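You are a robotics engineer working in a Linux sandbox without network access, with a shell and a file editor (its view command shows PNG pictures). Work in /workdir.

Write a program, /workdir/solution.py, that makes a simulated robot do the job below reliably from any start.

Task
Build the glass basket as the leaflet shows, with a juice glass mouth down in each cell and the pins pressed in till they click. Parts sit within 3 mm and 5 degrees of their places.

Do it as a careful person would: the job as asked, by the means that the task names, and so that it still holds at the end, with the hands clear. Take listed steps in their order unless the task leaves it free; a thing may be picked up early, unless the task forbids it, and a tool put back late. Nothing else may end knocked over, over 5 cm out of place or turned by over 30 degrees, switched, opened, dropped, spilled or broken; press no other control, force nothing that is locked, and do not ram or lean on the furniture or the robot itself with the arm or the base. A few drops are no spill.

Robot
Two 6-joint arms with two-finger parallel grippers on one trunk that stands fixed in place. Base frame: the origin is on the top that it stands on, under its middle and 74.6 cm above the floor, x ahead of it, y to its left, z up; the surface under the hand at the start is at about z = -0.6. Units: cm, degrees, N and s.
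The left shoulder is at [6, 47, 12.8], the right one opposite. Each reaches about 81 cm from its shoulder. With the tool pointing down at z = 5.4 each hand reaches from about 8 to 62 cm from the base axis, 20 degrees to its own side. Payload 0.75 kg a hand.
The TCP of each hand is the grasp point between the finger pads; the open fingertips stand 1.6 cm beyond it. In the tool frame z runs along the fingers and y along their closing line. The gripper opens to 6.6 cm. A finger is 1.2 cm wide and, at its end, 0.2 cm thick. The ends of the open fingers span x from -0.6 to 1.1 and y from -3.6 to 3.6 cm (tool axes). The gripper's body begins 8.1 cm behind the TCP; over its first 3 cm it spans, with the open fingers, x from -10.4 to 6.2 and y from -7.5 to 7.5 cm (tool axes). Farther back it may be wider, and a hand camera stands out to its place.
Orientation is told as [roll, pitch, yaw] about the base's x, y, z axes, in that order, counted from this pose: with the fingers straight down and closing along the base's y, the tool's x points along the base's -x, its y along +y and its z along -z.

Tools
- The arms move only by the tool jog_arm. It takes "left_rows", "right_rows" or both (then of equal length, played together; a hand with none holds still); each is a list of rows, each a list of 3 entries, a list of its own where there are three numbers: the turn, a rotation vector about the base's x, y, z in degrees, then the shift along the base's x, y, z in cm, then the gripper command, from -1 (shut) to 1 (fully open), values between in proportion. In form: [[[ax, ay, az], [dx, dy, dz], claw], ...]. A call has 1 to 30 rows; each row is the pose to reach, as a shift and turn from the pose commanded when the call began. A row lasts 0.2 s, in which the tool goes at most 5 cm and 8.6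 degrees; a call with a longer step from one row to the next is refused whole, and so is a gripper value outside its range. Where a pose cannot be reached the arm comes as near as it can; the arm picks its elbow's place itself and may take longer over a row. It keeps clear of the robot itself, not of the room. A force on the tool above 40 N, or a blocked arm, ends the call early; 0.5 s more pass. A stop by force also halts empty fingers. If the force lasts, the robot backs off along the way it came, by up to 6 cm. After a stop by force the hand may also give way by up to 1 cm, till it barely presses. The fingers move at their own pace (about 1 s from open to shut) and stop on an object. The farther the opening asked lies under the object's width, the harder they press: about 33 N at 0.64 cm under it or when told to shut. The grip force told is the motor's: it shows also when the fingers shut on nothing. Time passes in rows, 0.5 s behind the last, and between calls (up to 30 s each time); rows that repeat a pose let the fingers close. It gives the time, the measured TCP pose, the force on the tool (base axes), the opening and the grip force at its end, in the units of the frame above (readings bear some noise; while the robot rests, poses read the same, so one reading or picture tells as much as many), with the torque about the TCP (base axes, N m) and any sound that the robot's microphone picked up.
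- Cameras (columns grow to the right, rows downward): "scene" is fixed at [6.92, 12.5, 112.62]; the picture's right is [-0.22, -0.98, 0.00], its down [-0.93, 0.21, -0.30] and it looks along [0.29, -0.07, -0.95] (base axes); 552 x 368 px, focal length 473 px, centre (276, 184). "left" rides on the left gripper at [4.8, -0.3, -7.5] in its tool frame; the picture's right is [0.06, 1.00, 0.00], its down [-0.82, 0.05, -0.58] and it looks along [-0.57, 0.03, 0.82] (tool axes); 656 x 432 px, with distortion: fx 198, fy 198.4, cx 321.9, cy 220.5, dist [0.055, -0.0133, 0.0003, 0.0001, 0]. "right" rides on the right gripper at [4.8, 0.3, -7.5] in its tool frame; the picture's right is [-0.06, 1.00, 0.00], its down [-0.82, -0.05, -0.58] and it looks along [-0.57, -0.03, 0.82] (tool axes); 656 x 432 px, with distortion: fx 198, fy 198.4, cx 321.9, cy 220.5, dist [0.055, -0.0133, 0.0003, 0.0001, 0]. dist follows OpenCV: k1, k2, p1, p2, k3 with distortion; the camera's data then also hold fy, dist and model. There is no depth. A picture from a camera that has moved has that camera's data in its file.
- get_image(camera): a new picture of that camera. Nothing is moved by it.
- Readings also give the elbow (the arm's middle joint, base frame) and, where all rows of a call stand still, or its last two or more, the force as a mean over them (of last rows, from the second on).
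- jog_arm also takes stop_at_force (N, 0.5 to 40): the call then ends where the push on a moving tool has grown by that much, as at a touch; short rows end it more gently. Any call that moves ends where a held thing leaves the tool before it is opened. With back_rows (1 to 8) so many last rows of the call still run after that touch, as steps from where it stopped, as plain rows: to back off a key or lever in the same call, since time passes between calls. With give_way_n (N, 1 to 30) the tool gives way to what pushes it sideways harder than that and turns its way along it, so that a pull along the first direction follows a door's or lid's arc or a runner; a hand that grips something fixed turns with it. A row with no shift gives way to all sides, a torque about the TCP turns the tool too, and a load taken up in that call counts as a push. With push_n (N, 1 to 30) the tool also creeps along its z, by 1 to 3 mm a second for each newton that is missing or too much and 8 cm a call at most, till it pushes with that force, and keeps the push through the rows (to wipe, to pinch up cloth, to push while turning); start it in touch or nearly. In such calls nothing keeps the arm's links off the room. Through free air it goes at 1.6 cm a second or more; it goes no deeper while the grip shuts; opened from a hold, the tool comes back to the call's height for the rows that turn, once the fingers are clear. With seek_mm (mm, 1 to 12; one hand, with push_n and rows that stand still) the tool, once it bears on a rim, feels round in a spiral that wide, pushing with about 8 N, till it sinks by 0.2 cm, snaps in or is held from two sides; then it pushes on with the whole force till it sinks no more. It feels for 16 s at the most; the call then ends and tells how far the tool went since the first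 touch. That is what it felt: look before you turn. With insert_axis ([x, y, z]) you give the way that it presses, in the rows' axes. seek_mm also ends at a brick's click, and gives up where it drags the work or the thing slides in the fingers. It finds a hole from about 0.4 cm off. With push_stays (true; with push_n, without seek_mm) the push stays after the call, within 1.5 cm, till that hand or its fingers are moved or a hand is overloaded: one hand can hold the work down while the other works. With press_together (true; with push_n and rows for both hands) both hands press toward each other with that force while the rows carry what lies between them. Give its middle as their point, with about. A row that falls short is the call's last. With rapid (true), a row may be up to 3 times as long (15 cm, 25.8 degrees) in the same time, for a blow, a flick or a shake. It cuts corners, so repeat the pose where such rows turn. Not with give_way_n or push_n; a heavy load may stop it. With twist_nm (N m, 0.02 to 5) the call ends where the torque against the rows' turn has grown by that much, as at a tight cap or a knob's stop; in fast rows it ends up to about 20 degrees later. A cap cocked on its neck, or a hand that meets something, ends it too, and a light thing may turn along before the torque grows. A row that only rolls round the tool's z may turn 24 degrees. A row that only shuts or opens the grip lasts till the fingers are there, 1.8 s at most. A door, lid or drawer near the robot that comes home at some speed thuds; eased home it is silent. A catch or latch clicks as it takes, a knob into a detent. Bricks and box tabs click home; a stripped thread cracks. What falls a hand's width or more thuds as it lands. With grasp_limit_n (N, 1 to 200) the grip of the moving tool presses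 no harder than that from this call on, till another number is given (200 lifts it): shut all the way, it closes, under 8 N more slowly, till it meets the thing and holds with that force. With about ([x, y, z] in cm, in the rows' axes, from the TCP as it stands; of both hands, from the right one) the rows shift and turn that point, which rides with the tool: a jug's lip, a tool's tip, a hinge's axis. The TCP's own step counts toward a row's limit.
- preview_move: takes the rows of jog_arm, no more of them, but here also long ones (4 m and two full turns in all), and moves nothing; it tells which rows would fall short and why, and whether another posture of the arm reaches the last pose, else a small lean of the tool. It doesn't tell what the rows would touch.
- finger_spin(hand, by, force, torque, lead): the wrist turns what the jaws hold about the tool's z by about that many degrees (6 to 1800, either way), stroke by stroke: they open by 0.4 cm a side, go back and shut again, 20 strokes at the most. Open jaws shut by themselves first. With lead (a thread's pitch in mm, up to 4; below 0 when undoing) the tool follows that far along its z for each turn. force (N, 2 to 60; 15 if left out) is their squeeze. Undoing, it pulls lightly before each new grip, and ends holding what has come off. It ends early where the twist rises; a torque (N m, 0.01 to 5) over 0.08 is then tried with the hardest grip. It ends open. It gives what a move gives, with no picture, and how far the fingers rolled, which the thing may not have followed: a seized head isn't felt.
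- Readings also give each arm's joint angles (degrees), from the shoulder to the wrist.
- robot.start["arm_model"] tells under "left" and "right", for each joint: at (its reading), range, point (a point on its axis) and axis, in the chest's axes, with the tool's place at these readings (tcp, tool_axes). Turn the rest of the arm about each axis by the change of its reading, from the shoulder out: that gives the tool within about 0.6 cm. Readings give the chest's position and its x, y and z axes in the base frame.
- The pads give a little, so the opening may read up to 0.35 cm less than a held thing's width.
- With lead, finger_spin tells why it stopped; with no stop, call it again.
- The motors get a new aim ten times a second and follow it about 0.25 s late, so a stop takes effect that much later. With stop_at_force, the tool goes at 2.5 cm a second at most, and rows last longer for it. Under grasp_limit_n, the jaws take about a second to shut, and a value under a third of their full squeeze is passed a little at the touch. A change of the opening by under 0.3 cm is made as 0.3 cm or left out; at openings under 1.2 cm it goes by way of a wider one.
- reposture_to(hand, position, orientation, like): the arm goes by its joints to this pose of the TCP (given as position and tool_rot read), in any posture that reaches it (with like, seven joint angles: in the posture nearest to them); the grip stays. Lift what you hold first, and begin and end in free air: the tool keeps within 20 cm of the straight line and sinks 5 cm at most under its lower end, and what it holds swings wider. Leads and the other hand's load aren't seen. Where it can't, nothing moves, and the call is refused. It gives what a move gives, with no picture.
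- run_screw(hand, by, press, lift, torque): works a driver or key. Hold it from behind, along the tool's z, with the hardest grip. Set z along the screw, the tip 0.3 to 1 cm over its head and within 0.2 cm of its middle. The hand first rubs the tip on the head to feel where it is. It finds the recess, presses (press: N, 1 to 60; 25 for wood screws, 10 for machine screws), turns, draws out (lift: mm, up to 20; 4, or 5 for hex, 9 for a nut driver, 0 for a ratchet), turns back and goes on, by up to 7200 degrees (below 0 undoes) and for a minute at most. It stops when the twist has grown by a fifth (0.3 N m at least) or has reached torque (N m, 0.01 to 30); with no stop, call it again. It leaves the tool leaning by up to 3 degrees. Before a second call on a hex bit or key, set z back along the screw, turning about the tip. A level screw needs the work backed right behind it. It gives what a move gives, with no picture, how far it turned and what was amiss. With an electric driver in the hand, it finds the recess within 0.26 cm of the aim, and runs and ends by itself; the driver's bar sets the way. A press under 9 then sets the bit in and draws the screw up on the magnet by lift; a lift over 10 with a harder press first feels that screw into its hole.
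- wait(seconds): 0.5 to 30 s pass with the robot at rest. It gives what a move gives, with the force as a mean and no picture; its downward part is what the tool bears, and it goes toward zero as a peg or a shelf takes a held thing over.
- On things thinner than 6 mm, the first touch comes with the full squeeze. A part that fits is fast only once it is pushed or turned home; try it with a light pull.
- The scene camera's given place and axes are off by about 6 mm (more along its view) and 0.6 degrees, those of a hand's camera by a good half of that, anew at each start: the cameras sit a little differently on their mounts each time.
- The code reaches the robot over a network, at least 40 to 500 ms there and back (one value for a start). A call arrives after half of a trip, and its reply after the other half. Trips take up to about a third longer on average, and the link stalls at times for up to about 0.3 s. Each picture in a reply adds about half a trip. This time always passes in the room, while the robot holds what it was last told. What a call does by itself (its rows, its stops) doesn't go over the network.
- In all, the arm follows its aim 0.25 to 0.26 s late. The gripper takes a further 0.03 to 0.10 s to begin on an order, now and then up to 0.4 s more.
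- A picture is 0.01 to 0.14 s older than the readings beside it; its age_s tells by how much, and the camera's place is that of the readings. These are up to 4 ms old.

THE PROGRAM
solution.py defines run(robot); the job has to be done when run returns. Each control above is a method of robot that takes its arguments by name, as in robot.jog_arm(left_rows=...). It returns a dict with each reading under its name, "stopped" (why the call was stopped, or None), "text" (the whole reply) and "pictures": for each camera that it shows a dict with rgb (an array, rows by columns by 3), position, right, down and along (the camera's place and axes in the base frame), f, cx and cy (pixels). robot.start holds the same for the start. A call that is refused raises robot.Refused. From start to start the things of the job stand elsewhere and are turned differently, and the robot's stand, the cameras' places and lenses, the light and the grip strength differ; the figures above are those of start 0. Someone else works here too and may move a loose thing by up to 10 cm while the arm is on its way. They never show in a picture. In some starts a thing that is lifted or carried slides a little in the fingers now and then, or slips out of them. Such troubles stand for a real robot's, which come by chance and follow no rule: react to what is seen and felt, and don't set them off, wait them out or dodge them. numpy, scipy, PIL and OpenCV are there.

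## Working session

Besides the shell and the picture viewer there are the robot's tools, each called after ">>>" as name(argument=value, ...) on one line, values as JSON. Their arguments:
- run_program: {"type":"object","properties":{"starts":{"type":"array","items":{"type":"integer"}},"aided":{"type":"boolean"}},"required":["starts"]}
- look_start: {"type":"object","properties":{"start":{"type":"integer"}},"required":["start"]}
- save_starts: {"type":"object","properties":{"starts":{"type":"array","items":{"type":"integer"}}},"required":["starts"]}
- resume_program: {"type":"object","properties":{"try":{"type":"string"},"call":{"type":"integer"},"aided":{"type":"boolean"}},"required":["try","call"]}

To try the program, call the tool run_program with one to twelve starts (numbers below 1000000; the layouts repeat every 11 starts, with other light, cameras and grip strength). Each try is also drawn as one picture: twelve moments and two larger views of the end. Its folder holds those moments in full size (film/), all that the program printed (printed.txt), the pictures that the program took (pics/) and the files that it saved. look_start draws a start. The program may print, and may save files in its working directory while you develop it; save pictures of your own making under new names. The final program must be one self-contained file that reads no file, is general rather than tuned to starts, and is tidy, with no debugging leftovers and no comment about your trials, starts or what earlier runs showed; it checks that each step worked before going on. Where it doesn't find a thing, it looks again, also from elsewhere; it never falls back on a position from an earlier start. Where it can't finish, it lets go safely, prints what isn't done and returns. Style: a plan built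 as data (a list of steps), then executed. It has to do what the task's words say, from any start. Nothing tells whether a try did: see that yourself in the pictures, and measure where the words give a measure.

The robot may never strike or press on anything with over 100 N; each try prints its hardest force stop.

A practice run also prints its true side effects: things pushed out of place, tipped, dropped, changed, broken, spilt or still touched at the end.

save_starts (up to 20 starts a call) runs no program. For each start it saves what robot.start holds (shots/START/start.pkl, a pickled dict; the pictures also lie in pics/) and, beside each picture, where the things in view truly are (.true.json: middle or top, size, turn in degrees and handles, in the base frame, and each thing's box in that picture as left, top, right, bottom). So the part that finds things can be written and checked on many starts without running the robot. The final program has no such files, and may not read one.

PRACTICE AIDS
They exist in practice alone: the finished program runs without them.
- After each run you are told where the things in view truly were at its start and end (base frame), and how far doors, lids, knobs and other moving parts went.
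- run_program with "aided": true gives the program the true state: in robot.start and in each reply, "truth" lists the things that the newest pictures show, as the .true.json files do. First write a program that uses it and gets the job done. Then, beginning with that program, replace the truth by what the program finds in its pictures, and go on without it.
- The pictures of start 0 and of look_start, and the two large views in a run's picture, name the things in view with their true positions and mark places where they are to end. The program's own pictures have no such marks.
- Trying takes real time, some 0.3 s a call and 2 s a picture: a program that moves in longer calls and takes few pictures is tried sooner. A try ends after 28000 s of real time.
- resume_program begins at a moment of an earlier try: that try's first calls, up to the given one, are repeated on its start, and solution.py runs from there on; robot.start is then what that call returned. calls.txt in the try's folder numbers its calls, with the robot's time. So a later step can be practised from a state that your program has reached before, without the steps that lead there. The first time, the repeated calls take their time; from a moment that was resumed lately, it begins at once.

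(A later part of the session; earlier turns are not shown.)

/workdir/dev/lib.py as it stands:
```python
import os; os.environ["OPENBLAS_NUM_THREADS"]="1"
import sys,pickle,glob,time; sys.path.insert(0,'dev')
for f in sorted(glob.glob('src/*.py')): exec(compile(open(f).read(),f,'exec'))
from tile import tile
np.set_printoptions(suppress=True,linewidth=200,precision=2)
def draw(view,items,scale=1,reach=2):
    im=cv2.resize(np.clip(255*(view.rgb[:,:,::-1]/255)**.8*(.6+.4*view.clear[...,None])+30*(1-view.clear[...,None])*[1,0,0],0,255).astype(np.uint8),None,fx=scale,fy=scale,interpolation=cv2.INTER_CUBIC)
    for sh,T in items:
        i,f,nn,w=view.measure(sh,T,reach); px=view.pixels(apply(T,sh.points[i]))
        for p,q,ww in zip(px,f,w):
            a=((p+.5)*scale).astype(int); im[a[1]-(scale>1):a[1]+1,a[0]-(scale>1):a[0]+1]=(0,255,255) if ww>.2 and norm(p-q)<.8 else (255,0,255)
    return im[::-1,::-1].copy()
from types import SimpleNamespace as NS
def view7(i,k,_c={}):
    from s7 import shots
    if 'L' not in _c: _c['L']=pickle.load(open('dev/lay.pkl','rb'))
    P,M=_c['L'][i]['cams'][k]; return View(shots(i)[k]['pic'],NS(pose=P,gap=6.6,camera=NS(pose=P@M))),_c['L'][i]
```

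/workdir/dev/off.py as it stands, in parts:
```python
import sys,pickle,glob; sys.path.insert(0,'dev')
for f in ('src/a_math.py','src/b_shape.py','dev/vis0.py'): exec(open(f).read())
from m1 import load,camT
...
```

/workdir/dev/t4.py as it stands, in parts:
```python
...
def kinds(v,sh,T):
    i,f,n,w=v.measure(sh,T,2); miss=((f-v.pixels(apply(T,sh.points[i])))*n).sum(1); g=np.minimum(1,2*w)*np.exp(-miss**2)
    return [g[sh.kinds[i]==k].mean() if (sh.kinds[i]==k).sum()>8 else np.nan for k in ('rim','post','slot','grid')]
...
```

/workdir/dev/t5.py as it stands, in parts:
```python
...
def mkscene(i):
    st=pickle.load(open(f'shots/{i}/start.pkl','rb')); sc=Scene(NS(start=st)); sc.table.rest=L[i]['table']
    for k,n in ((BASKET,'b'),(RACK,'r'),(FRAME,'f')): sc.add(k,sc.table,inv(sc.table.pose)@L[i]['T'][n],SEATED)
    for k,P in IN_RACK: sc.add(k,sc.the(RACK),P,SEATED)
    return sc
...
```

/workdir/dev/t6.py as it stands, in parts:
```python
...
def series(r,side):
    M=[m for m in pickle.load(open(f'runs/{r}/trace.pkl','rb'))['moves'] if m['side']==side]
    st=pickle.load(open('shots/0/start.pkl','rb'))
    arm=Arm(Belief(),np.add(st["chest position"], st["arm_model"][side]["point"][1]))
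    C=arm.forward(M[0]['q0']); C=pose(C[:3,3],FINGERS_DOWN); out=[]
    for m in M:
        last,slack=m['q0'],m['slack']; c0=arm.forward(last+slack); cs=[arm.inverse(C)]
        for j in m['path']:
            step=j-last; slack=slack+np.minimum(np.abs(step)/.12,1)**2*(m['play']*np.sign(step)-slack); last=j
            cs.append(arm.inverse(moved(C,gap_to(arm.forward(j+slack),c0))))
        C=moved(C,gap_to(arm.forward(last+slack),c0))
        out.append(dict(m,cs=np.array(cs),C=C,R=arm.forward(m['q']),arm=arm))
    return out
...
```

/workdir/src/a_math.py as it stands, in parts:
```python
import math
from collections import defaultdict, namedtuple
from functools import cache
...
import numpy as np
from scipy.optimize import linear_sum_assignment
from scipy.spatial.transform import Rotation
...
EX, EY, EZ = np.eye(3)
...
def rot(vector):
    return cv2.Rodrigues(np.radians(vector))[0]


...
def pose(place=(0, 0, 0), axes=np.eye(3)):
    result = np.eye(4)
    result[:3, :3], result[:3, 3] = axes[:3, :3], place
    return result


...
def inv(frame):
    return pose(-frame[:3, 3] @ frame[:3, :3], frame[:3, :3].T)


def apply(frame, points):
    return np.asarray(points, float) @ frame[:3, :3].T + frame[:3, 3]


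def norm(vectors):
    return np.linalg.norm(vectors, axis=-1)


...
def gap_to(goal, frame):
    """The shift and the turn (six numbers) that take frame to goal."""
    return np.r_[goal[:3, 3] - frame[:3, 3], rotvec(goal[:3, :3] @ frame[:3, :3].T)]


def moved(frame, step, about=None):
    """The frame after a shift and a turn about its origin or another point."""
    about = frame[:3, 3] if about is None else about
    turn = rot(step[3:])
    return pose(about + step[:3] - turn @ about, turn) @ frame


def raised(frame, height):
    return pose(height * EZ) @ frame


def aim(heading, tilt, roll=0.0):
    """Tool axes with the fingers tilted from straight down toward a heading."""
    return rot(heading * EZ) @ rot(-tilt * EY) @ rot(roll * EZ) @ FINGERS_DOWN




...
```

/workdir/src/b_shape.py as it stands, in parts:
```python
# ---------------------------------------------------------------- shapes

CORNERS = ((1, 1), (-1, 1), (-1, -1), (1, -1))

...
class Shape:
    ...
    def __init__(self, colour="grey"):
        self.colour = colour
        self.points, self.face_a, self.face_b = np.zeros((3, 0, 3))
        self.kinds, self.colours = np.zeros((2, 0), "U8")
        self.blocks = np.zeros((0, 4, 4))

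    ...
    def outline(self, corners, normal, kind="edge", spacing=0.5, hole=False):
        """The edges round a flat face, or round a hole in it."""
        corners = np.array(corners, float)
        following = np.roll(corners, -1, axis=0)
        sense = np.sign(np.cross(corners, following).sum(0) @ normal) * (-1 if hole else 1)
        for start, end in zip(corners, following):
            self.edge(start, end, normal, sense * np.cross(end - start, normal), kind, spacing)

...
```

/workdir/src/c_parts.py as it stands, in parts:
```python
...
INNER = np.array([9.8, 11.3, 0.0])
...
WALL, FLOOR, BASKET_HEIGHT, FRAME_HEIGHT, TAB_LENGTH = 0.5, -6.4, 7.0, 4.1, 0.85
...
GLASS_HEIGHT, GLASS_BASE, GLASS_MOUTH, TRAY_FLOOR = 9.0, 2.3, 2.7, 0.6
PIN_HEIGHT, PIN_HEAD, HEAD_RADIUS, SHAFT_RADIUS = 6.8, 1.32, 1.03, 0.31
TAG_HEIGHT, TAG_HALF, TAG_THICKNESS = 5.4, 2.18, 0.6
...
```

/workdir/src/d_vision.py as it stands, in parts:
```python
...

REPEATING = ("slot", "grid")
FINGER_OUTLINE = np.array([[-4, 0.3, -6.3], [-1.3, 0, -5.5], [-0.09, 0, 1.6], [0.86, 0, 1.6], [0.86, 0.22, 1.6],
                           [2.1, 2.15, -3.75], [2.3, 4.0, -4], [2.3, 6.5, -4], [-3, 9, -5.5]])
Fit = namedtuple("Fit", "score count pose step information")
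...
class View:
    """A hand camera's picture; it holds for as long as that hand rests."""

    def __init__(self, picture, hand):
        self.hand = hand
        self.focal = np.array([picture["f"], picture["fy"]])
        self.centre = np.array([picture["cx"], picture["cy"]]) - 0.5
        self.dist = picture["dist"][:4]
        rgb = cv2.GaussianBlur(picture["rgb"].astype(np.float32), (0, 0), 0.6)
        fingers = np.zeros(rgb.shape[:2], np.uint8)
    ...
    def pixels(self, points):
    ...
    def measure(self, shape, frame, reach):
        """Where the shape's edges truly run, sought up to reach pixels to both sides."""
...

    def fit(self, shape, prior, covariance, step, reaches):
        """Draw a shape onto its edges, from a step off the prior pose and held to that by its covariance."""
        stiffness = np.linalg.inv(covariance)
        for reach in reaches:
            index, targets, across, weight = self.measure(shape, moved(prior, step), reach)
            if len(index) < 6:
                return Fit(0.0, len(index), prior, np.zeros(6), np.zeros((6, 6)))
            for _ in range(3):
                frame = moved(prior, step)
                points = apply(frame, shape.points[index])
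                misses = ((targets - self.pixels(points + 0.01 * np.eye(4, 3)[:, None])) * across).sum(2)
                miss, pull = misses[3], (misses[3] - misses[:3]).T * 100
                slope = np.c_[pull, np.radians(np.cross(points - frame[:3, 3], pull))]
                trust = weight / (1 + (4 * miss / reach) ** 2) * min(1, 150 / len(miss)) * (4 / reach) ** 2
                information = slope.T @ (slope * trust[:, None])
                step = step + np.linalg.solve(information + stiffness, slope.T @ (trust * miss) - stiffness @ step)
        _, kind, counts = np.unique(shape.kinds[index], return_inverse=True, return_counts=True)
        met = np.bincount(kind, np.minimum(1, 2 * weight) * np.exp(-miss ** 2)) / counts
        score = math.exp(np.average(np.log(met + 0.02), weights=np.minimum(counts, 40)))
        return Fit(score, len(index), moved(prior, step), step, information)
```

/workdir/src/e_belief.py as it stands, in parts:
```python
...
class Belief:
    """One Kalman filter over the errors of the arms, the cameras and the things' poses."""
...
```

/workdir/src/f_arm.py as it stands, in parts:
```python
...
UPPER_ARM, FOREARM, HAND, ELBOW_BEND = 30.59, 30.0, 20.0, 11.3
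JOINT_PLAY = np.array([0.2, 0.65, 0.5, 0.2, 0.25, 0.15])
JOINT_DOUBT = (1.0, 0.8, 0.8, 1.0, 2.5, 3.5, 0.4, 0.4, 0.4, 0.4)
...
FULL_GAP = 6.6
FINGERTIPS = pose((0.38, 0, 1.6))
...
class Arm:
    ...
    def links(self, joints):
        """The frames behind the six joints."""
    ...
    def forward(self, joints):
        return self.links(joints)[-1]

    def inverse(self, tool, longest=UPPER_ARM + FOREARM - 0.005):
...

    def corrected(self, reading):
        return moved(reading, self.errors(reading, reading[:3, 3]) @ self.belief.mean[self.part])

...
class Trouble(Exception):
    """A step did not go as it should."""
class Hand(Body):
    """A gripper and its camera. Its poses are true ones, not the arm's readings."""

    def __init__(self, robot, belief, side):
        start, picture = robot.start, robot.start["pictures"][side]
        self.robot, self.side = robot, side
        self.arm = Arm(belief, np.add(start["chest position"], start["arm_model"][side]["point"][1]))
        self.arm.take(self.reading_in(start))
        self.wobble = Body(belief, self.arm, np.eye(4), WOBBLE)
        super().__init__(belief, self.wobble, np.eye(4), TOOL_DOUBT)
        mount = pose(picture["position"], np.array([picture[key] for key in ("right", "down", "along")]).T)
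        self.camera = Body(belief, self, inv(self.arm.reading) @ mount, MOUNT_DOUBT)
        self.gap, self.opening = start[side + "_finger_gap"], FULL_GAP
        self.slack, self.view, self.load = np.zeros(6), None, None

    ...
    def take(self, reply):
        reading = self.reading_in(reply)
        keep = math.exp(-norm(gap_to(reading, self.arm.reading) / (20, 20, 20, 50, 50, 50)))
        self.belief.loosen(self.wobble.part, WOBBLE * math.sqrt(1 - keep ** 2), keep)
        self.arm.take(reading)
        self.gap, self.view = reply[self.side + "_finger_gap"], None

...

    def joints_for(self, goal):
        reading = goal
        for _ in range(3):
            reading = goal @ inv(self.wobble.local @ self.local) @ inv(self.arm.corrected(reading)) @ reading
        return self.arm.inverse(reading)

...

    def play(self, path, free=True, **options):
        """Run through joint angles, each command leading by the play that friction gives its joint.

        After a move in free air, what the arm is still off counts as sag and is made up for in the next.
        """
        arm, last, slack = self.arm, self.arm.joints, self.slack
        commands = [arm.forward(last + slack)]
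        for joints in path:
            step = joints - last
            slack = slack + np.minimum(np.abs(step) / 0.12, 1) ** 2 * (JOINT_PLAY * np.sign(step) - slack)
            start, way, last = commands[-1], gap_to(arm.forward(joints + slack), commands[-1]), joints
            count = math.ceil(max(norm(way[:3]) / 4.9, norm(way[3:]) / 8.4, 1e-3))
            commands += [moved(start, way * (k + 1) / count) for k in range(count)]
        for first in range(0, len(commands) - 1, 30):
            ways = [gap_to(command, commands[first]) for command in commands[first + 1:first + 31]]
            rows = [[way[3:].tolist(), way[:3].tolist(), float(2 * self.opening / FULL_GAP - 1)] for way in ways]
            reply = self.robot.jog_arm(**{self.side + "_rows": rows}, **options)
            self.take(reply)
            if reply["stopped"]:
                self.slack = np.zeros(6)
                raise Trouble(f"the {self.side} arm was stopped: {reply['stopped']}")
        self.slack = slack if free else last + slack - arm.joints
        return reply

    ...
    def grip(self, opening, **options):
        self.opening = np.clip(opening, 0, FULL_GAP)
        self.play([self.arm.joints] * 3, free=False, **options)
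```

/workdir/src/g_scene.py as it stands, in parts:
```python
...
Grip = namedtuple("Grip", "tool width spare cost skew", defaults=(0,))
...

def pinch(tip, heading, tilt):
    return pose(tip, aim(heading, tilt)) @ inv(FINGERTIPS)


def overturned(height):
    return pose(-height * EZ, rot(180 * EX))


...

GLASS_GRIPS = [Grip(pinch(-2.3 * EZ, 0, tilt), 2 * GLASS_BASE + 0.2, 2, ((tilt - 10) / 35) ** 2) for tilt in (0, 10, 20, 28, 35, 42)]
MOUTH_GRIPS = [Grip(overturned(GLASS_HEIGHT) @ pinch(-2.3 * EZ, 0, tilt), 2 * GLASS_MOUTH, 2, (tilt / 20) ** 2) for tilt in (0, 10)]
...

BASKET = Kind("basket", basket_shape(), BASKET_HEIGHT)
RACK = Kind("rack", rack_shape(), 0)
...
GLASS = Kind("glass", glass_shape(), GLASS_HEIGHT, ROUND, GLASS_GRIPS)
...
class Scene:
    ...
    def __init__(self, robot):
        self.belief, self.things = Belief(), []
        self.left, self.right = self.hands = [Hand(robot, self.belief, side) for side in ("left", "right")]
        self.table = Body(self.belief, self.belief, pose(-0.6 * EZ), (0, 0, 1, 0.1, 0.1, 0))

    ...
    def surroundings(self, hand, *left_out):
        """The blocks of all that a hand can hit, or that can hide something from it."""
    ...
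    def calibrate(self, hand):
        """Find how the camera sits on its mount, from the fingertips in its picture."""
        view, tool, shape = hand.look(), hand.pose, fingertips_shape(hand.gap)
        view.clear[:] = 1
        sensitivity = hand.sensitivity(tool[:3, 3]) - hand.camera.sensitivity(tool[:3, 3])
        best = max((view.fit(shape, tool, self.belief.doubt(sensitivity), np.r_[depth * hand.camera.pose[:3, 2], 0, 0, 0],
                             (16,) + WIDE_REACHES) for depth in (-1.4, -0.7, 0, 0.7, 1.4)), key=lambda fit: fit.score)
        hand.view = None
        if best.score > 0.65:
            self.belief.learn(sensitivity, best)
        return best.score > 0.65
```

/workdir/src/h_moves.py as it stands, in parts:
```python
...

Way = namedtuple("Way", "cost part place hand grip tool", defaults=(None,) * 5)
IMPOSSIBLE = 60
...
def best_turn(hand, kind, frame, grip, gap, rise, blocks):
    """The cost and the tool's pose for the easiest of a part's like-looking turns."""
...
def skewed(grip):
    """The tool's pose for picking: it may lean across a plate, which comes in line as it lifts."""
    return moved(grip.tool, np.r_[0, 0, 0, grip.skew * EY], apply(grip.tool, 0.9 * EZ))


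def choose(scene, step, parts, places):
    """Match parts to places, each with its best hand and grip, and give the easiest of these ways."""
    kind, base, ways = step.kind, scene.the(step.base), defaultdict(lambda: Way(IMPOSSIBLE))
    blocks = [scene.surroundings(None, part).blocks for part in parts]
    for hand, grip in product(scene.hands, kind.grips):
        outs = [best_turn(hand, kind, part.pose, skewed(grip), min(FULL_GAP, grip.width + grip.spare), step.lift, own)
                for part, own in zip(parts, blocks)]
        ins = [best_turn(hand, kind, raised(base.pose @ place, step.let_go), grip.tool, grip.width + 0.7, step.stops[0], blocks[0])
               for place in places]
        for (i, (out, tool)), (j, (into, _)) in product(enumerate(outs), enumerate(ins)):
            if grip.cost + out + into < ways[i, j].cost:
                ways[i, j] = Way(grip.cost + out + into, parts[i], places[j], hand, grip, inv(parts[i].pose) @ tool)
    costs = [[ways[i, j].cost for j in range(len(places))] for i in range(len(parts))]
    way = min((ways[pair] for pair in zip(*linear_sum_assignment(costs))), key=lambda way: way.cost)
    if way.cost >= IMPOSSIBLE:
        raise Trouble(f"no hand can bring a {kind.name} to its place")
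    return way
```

```bash
cd /workdir && grep -v '!!' runs/008_start8/log.txt | cut -c1-170 | tail -22; ls runs/008_start8/pics | tail -6; python3 dev/show.py 008_start8 2 2 r128:150,40,500,330 128:150,40,500,330
```

```text
 117  212.5  slide left [29.02  1.82 12.63] off [ 0.13  0.16  0.03 -0.03 -0.13  0.26] F [1.9, -8.8, -0.6] gap 0.29
 118  212.5  sight right pic118 basket True 0.65 n550 x9 [ 0.01  0.2   0.01  0.05 -0.05  0.2 ] at [28.83  5.83  6.12]
 119  212.5  sight left pic119 basket True 0.59 n578 x9 [ 0.02 -0.14  0.03 -0.06  0.11 -0.2 ] at [28.87  5.76  6.11]
 119  212.5  sight left pic119 short divider False 0.95 n18 x1 [ 0.03 -0.01 -0.04  0.05  1.04  0.45] at [29.05  2.06 13.3 ]
 119  212.5  sight right pic118 short divider True 0.52 n241 x9 [-0.02  0.01 -0.1  -0.66 -0.27  0.14] at [29.04  2.08 13.2 ]
 120  215.8  slide left [29.09  1.92 11.01] off [-0.03  0.1   0.24 -0.53  0.33  0.31] F [-0.3, 0.8, 2.0] gap 0.29
 121  216.8  slide left [29.09  1.92 11.01] off [-0.04 -0.21  0.07  0.26 -0.37 -0.36] F [-2.1, 7.0, -0.7] gap 0.29
 122  217.8  slide left [29.09  1.92 11.01] off [ 0.11  0.03 -0.3   0.36  0.24  0.08] F [1.7, -9.0, 0.4] gap 0.29
 123  218.8  slide left [29.09  1.92 11.01] off [-0.16  0.   -0.04 -0.09  0.14 -0.06] F [2.5, -8.3, -0.8] gap 0.29
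 124  220.5  slide left [29.09  1.92  9.21] off [-0.14 -0.03  0.26 -0.37 -0.35 -0.12] F [0.0, -0.9, 1.8] gap 0.29
 125  222.1  slide left [29.09  1.92  7.71] off [-0.01  0.01  0.4  -0.47 -0.23  0.06] F [-0.6, -1.7, 2.2] gap 0.29
 126  223.7  slide left [29.09  1.92  6.21] off [ 0.01  0.07  0.38 -0.65 -0.21 -0.02] F [0.1, -1.1, 1.9] gap 0.29
 127  225.5  slide left [29.09  1.92  4.51] off [-0.02  0.13  0.47 -0.58 -0.18 -0.06] F [0.1, -1.3, 2.6] gap 0.29
 128  226.9  grip left 1.2 1.18 0.0 moved [ 0.18  0.1  -0.16  0.27  0.01  0.04]
 129  228.9  slide left [29.25  2.16  8.82] off [ 0.05 -0.05  0.29 -0.33 -0.24  0.2 ] F [1.0, -2.5, -3.5] gap 1.18
 130  230.8  grip left 6.6 6.59 0.1 moved [-0.04  0.04  0.03  0.18  0.2   0.01]
 130  230.8  sight right pic118 basket True 0.62 n436 x9 [-0.01  0.   -0.    0.    0.01  0.03] at [28.87  5.76  6.11]
 131  230.8  sight left pic131 basket True 0.55 n401 x9 [-0.02  0.04  0.02  0.1  -0.01  0.02] at [28.86  5.76  6.12]
 131  230.8  sight right pic118 short divider False 0.19 n188 x9 [-0.06  0.01 -0.06  1.29  0.61  0.34] at [28.94  1.93  5.32]
 131  230.8  sight left pic131 short divider True 0.87 n79 x1 [-0.    0.1   1.2   1.13 -0.3   0.01] at [28.94  2.03  6.52]
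 133  240.1  travel left [32.28 25.22 29.42] off [ 0.16 -0.03  0.47  0.27  2.28 -0.29] q [-16. -10.  98. -44.  89.  84.]
 133  240.1  cal [-0.23  0.11 -0.08  2.05  0.58 -1.45 -0.05 -0.04 -0.01 -0.09] [-0.73 -0.   -0.11  3.13 -0.93  1.51 -0.09  0.05  0.    0.07] table -0.8821892632923372 cpu
146_right.json
146_right.png
147_left.json
147_left.png
160_left.json
160_left.pngTraceback (most recent call last):
  File "/workdir/dev/show.py", line 20, in <module>
    else: im=cv2.resize((255*(loadpic(d,n)['rgb'][::-1,::-1,::-1]/255)**.8).astype(np.uint8),None,fx=sc,fy=sc,interpolation=cv2.INTER_CUBIC)
                              ~~~~~~~^^^^^
  File "/workdir/dev/show.py", line 6, in loadpic
    f=glob.glob(f'{d}/pics/{n:03d}_*.png')[0]; j=json.load(open(f[:-4]+'.json')); j['rgb']=cv2.imread(f)[:,:,::-1].copy(); return j
      ~~~~~~~~~~~~~~~~~~~~~~~~~~~~~~~~~~~~^^^
IndexError: list index out of range
```

```bash
cd /workdir && ls runs/008_start8/pics/*.png | xargs -n1 basename | tr '\n' ' '; grep get_image runs/008_start8/calls.txt | cut -d' ' -f1 | tr '\n' ' '; grep '!!' runs/008_start8/log.txt | head -3 | cut -c1-300
```

```text
000_left.png 000_right.png 000_scene.png 001_left.png 002_right.png 004_left.png 007_left.png 010_left.png 013_left.png 016_left.png 018_left.png 021_left.png 024_left.png 027_right.png 030_right.png 034_left.png 049_right.png 050_left.png 062_left.png 066_left.png 077_right.png 078_left.png 090_left.png 093_left.png 110_left.png 123_left.png 127_left.png 146_right.png 147_left.png 160_left.png 1 2 4 6 8 10 12 14 16 18 20 22 25 37 38 47 50 59 60 70 72 87 98 101 118 119 131    1    0.0   !! None {'taken': ''}
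   2    0.0   !! None {'taken': ''}
   3    3.4    !! None {"left joints allow a turn about the tool's z of": [150.0, -190.0]}
```

```bash
cd /workdir && python3 - <<'E'
s=open('dev/show.py').read()
s=s.replace("""    f=glob.glob(f'{d}/pics/{n:03d}_*.png')[0];""","""    k=[int(l.split()[0]) for l in open(d+'/calls.txt') if 'get_image' in l].index(n)
    f=sorted((f for f in glob.glob(f'{d}/pics/*.png') if '/000_' not in f),key=lambda f:int(os.path.basename(f).split('_')[0]))[k];""")
open('dev/show.py','w').write(s)
E
python3 dev/show.py 008_start8 2 2 r131:150,60,500,350 r70:150,60,500,350 118:150,30,500,320 59:150,30,500,320
```

```text
(no output)
```

View /workdir/v/a.png

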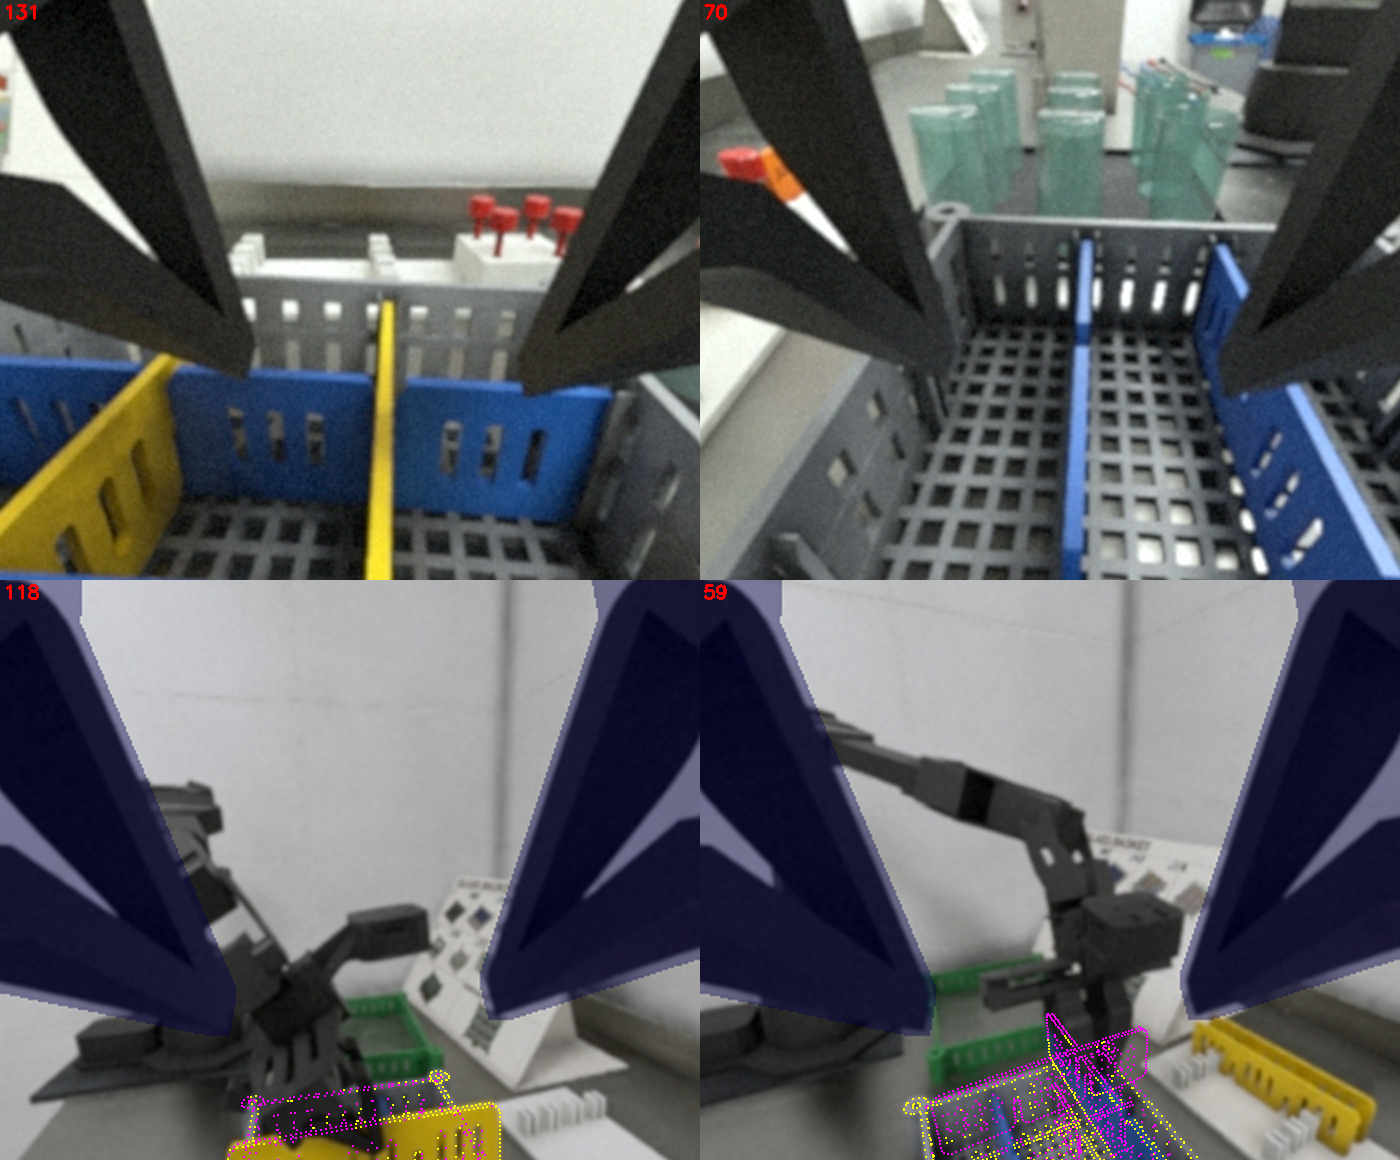

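```bash
cd /workdir
cat dev/t3.py | head -30; cat dev/t5.py
python3 - <<'E'
import re
def sub(f,a,b):
    s=open(f).read(); assert s.count(a)==1,(f,a,s.count(a)); open(f,'w').write(s.replace(a,b))
open('dev/ed.py','w').write('''def sub(f,a,b):
    import glob
    f=glob.glob('src/'+f+'_*.py')[0] if len(f)==1 else f
    s=open(f).read(); assert s.count(a)==1,(f,a,s.count(a)); open(f,'w').write(s.replace(a,b))
def cut(f,a,z,b):
    """replace from a up to (not including) z"""
    import glob
    f=glob.glob('src/'+f+'_*.py')[0] if len(f)==1 else f
    s=open(f).read(); assert s.count(a)==1,(f,a,s.count(a)); i=s.index(a); j=s.index(z,i+1) if z else len(s); open(f,'w').write(s[:i]+b+s[j:])
''')
E
```

```text
from lib import *
import lib
def mk(H,rb,rm,fl,up):
    lib.GLASS_HEIGHT,lib.GLASS_BASE,lib.GLASS_MOUTH=H,rb,rm
    return Shape().add(lib.glass_shape(),pose(fl*EZ,rot(180*EX)) if up else pose((fl+H)*EZ))
P=np.array([9,2.3,2.7,.6]); G=[]; ims=[]
for i in (0,1,3,5,6,7,9,10):
    v,L=view7(i,0); v2,_=view7(i,8); z=L['table'][2,3]; R=[]; t=time.time()
    for up in (0,1):
        sh=mk(*P,up)
        for c in v.search(sh,[flat(34,-26,z)],18,20):
            f=v.fit(sh,c,np.diag([1,1,.01,.01,.01,.01]),np.zeros(6),(6,4,3,2,2)); R.append((f.score*min(1,f.count/50),up,f.pose))
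    K=[]
    for r in sorted(R,key=lambda r:-r[0]):
        if all(norm(r[2][:2,3]-k[2][:2,3])>4 for k in K): K.append(r)
    print(i,'%.1f'%(time.time()-t),*[f'{s:.2f}{"du"[u]}{T[:2,3].round()}' for s,u,T in K[:11]])
    G+=[[v,u,T] for s,u,T in K[:6]]
    if len(ims)<4: ims.append(draw(v,[(mk(*P,u),T) for s,u,T in K[:9]],3)[420:1180,480:1380])
tile(ims,2,'v/a.png')
for reach in (4,3,3,2,2):
    N=4+2*len(G); Hh=np.eye(N)*1.; Hh[3,3]=1e6; g=np.zeros(N)
    sh={u:mk(*P,u) for u in (0,1)}; d={u:[(mk(*(P+1e-4*e),u).points-sh[u].points)/1e-4 for e in np.eye(4)] for u in (0,1)}
    for j,(v,u,T) in enumerate(G):
        i,f,n,w=v.measure(sh[u],T,reach); X=apply(T,sh[u].points[i]); px=v.pixels(X); miss=((f-px)*n).sum(1); pull=np.stack([((v.pixels(X+.01*e)-px)*n).sum(1)*100 for e in np.eye(3)],1)
        J=np.zeros((len(i),N)); J[:,4+2*j:6+2*j]=pull[:,:2]
        for m in range(4): J[:,m]=(d[u][m][i]*pull).sum(1)
        w=w/(1+(miss*4/reach)**2); Hh+=J.T@(J*w[:,None]); g+=J.T@(w*miss)
    x=np.linalg.solve(Hh,g)*1.3; P=P+x[:4]
    for j in range(len(G)): G[j][2]=pose((*x[4+2*j:6+2*j],0))@G[j][2]
    print(P)
from lib import *
L=pickle.load(open('dev/lay.pkl','rb'))
def mkscene(i):
    st=pickle.load(open(f'shots/{i}/start.pkl','rb')); sc=Scene(NS(start=st)); sc.table.rest=L[i]['table']
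    for k,n in ((BASKET,'b'),(RACK,'r'),(FRAME,'f')): sc.add(k,sc.table,inv(sc.table.pose)@L[i]['T'][n],SEATED)
    for k,P in IN_RACK: sc.add(k,sc.the(RACK),P,SEATED)
    return sc
if __name__=='__main__':
  ims=[]
  for i in range(11):
    sc=mkscene(i); v,_=view7(i,4); sc.left.view=v; lf=sc.add(LEAFLET,sc.table,flat(54,38,0),ANYWHERE); ok=sc.seek(sc.left,lf,6,16,.3)
    print(i,ok,gap_to(inv(sc.the(RACK).pose)@lf.pose@pose(-21.2*EY),np.eye(4))[[0,1,5]],round(v.fit(LEAFLET.shape,lf.pose,np.eye(6)*1e-4,np.zeros(6),(2,)).score,2),end=' '); 
    if i<4: ims.append(draw(v,[(LEAFLET.shape,lf.pose)]))
    B=sc.the(BASKET); t=time.time()
    for p,P in zip(sc.things[3:7],(flat(3.33,0,-.8),flat(-3.33,0,-.8),flat(0,-3.83,-.8,90),flat(0,3.83,-.8,90))):
        c,h,g,T=choose_grip(sc,p,B.pose@P,3.3,7); tip=g.tool@FINGERTIPS
        print(f'| {c:.1f} {h.side[0]} o{-tip[1,3]:.1f} t{180-lean(tip):.0f} s{g.skew} e{h.arm.inverse(p.pose@T)[2]:.0f}',end=' '); p.settle(B,P,SEATED)
    print('%.1fs'%(time.time()-t))
  tile(ims,2,'v/a.png')
```

```bash
cd /workdir && cat > /tmp/p.py <<'E'
import sys; sys.path.insert(0,'dev')
from ed import *
sub('a','''FINGERS_DOWN




def pairwise''','''FINGERS_DOWN


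def pairwise''')
sub('a','''def raised(frame, height):
    return pose(height * EZ) @ frame''','''def raised(frame, height, up=EZ):
    return pose(height * up) @ frame''')
sub('b','# ---------------------------------------------------------------- shapes','\n\n# ---------------------------------------------------------------- shapes')
s=open('src/b_shape.py').read().rstrip()+'\n'; open('src/b_shape.py','w').write(s)
cut('d','    def fit(self',None,'''    def fit(self, shape, prior, covariance, step, reaches):
        """Draw a shape onto its edges, from a step off the prior pose and held to that by its covariance.

        A seventh unknown takes up the part of a pixel by which blur swells every outline.
        """
        stiffness, step = block_diag(np.linalg.inv(covariance), BLUR ** -2), np.r_[step, 0]
        for reach in reaches:
            index, targets, across, weight = self.measure(shape, moved(prior, step[:6]), reach)
            if len(index) < 6:
                return Fit(0.0, len(index), prior, np.zeros(6), np.zeros((6, 6)))
            for _ in range(3):
                frame = moved(prior, step[:6])
                points = apply(frame, shape.points[index])
                misses = ((targets - self.pixels(points + 0.01 * np.eye(4, 3)[:, None])) * across).sum(2) - step[6]
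                miss, pull = misses[3], (misses[3] - misses[:3]).T * 100
                slope = np.c_[pull, np.radians(np.cross(points - frame[:3, 3], pull)), np.ones(len(miss))]
                trust = weight / (1 + (4 * miss / reach) ** 2) * min(1, 150 / len(miss)) * (4 / reach) ** 2
                known = slope.T @ (slope * trust[:, None]) + stiffness
                step = step + np.linalg.solve(known, slope.T @ (trust * miss) - stiffness @ step)
        _, kind, counts = np.unique(shape.kinds[index], return_inverse=True, return_counts=True)
        met = np.bincount(kind, np.minimum(1, 2 * weight) * np.exp(-miss ** 2)) / counts
        score = math.exp(np.average(np.log(met + 0.02), weights=np.minimum(counts, 40)) - (step[6] / 1.5) ** 4)
        information = known - stiffness - np.outer(known[6], known[6]) / known[6, 6]
        return Fit(score, len(index), moved(prior, step[:6]), step[:6], information[:6, :6])
''')
sub('d','REPEATING = ("slot", "grid")','REPEATING = ("slot", "grid")\nBLUR = 0.25')
sub('a','from scipy.optimize import linear_sum_assignment','from scipy.linalg import block_diag')
sub('a','defaultdict, ','')
sub('f','JOINT_PLAY = np.array([0.2, 0.65, 0.5, 0.2, 0.25, 0.15])','''JOINT_PLAY = np.array([0.14, 0.8, 0.42, 0.16, 0.2, 0.15])
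PLAY_AT_REACH, SAG_AT_REACH = np.array([[0, 0.22, 0, 0, 0, 0], [0, 0.37, 0.25, 0, 0, 0]])''')
sub('f','''    def corrected(self''','''    def command(self, joints, sense):
        """The pose to ask for, ahead of these angles by the joints' sag and the play that friction gives them."""
        stretch = (norm((self.links(joints)[4][:3, 3] - self.shoulder)[:2]) - 45) / 15
        return self.forward(joints + sense * (JOINT_PLAY + max(stretch, -0.5) * PLAY_AT_REACH) - stretch * SAG_AT_REACH)

    def corrected(self''')
sub('f','''    def __init__(self, robot, belief, side):''','''    def __init__(self, robot, belief, views, side):''')
sub('f','self.robot, self.side = robot, side','self.robot, self.views, self.side = robot, views, side')
sub('f','self.slack, self.view, self.load = np.zeros(6), None, None','self.aimed, self.sense, self.load = self.arm.joints, np.zeros(6), None')
cut('f','        self.gap, self.view = reply','    def joints_for','''        self.gap = reply[self.side + "_finger_gap"]
        self.views.clear()

    def look(self):
        if self.side not in self.views:
            self.views[self.side] = View(self.robot.get_image(camera=self.side)["pictures"][self.side], self)
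        return self.views[self.side]

''')
cut('f','    def play(self','            count = math.ceil(max(norm(way[:3]) / 4.9','''    def play(self, path, free=True, **options):
        """Run through joint angles. In free air, most of what the arm ends off is made up for in its next move."""
        arm, last = self.arm, self.arm.joints if free else self.aimed
        commands = [arm.command(self.aimed, self.sense)]
        for joints in path:
            step, last = joints - last, joints
            self.sense = self.sense + np.minimum(np.abs(step) / 0.15, 1) ** 2 * (np.sign(step) - self.sense)
            start, way = commands[-1], gap_to(arm.command(joints, self.sense), commands[-1])
''')
sub('f','''rows = [[way[3:].tolist(), way[:3].tolist(), float(2 * self.opening / FULL_GAP - 1)] for way in ways]''','''rows = [[way[3:], way[:3], float(2 * self.opening / FULL_GAP - 1)] for way in np.round(ways, 3).tolist()]''')
sub('f','self.slack = np.zeros(6)\n','self.aimed, self.sense = arm.joints, np.zeros(6)\n')
sub('f','self.slack = slack if free else last + slack - arm.joints','self.aimed = last + 0.75 * free * (arm.joints - last)')
sub('f','self.play([self.arm.joints] * 3, free=False, **options)','self.play([self.aimed] * 3, free=False, **options)')
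sub('d','it holds for as long as that hand rests','it holds for as long as the hands rest')
sub('g','''        self.belief, self.things = Belief(), []
        self.left, self.right = self.hands = [Hand(robot, self.belief, side)''','''        self.belief, self.things, views = Belief(), [], {}
        self.left, self.right = self.hands = [Hand(robot, self.belief, views, side)''')
sub('g','        hand.view = None\n','        hand.views.clear()\n')
cut('g','def pinch(','def overturned','''def pinch(point, heading, tilt, beyond=0.0):
    """The tool's pose with a point between the fingers and their tips so far beyond it."""
    return pose(point, aim(heading, tilt)) @ inv(FINGERTIPS) @ pose(beyond * EZ)


''')
cut('g','GLASS_GRIPS =','BASKET = Kind','''GLASS_GRIPS = [Grip(pinch(-1.6 * EZ, 0, tilt, 0.9), 2 * GLASS_BASE + 0.2, 2, ((tilt - 15) / 35) ** 2)
               for tilt in (0, 10, 20, 28, 35, 42)]
MOUTH_GRIPS = [Grip(overturned(GLASS_HEIGHT) @ pinch(-1.2 * EZ, 0, tilt, 1.2), 2 * GLASS_MOUTH, 2, (tilt / 20) ** 2)
               for tilt in (-10, 0, 10, 20)]
FRAME_GRIPS = [Grip(pinch((0, INNER[1] + WALL / 2, -2.6), heading, tilt), WALL, 1.6, ((tilt - 10) / 35) ** 2)
               for heading, tilt in product((0, 180), (0, 10, 20))]
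PIN_GRIPS = [Grip(pinch(-PIN_HEAD / 2 * EZ, 0, tilt, 0.8), 2 * HEAD_RADIUS, 1.5, ((tilt - 25) / 35) ** 2)
             for tilt in (15, 25, 35, 45, 53, 60, 67)]
TAG_GRIPS = [Grip(pinch(-1.1 * EZ, 0, tilt, 0.8), 2 * TAG_HALF, 1.6, ((tilt - 15) / 35) ** 2)
             for tilt in (5, 15, 25, 35)]

''')
cut('h','def choose(',None,'''def choose(scene, hands, parts, grips, frame, rise):
    """The easiest way to bring one of the parts to a pose: which part, by which hand and grip."""
    kind, best = parts[0].kind, Way(IMPOSSIBLE)
    blocks = [scene.surroundings(None, part).blocks for part in parts]
    for hand, grip in product(hands, grips):
        cost = grip.cost + best_turn(hand, kind, frame, grip.tool, grip.width + 0.7, rise, blocks[0])[0]
        for part, own in zip(parts, blocks):
            if cost < best.cost:
                out, tool = best_turn(hand, kind, part.pose, skewed(grip), min(FULL_GAP, grip.width + grip.spare), 3.4, own)
                best = min(best, Way(cost + out, hand, part, grip, tool), key=lambda way: way.cost)
    if best.hand is None:
        raise Trouble(f"no hand can bring a {kind.name} to its place")
    return best._replace(tool=inv(best.part.pose) @ best.tool)
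''')
sub('h','"cost part place hand grip tool", defaults=(None,) * 5','"cost hand part grip tool", defaults=(None,) * 4')
E
python3 /tmp/p.py; cat > dev/t8.py <<'E'
from t5 import *
sc=mkscene(0); R=[]
bl=sc.surroundings(None).blocks
for x,y,z,el,az in product((32,38,44),(-3,2,7),(22,26,30),(0,10,20),(90,)):
    F=pose((x,y,z),rot(az*EZ)@rot((90-el)*EY))
    a=best_turn(sc.right,GLASS,F,MOUTH_GRIPS[1].tool,6,0,bl); 
    b=best_turn(sc.left,GLASS,F,GLASS_GRIPS[1].tool,6,0,bl)
    if a[1] is not None and b[1] is not None: R.append((a[0]+b[0],x,y,z,el,sc.right.arm.inverse(a[1]).round(),sc.left.arm.inverse(b[1]).round(),a[1][:3,1],b[1][:3,1]))
for r in sorted(R,key=lambda r:r[0])[:40:4]: print(round(r[0],2),*r[1:])
E
python3 dev/t8.py
```

```text
0.0 32 -3 30 0 [ 31.  -4. 120. 105.  63.  -0.] [ -53.    9.  100. -114.   31.    0.] [0.5  0.   0.87] [-0.5   0.   -0.87]
0.0 44 2 26 0 [ 28.  21.  94. 103.  64.   2.] [ -37.   20.   92. -105.   46.   -4.] [0.5  0.   0.87] [-0.5   0.   -0.87]
0.0 44 -3 30 10 [ 23.  19. 100. 110.  75.  -3.] [-42.  23.  76. -86.  37.   4.] [ 0.5  -0.15  0.85] [ 0.    0.17 -0.98]
0.0 44 -3 22 0 [ 22.  21. 102. 103.  72.  -6.] [ -41.   29.   86. -111.   43.    2.] [0.5  0.   0.87] [-0.5   0.   -0.87]
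0.0 38 7 30 0 [ 39.  14.  96. 106.  54.   4.] [ -36.    4.  107. -103.   47.   -5.] [0.5  0.   0.87] [-0.5   0.   -0.87]
0.0 38 2 22 0 [ 33.  17. 110. 111.  64.   3.] [ -41.   16.  106. -113.   46.   -7.] [0.71 0.   0.71] [-0.71  0.   -0.71]
0.0 44 7 30 0 [ 34.  23.  82. 100.  58.  -4.] [ -31.   13.   96. -103.   51.    8.] [0.26 0.   0.97] [-0.26  0.   -0.97]
0.0 44 2 30 10 [ 29.  22.  94. 113.  69.  -3.] [-37.  17.  86. -89.  42.  10.] [ 0.5  -0.15  0.85] [ 0.    0.17 -0.98]
0.0 32 -3 26 0 [ 31.   0. 125. 109.  65.   6.] [ -53.   12.  103. -117.   34.   -9.] [0.71 0.   0.71] [-0.71  0.   -0.71]
0.01 32 2 22 0 [ 38.  10. 121. 117.  62.  -3.] [ -47.    9.  114. -117.   43.  -18.] [0.71 0.   0.71] [-0.87  0.   -0.5 ]
```

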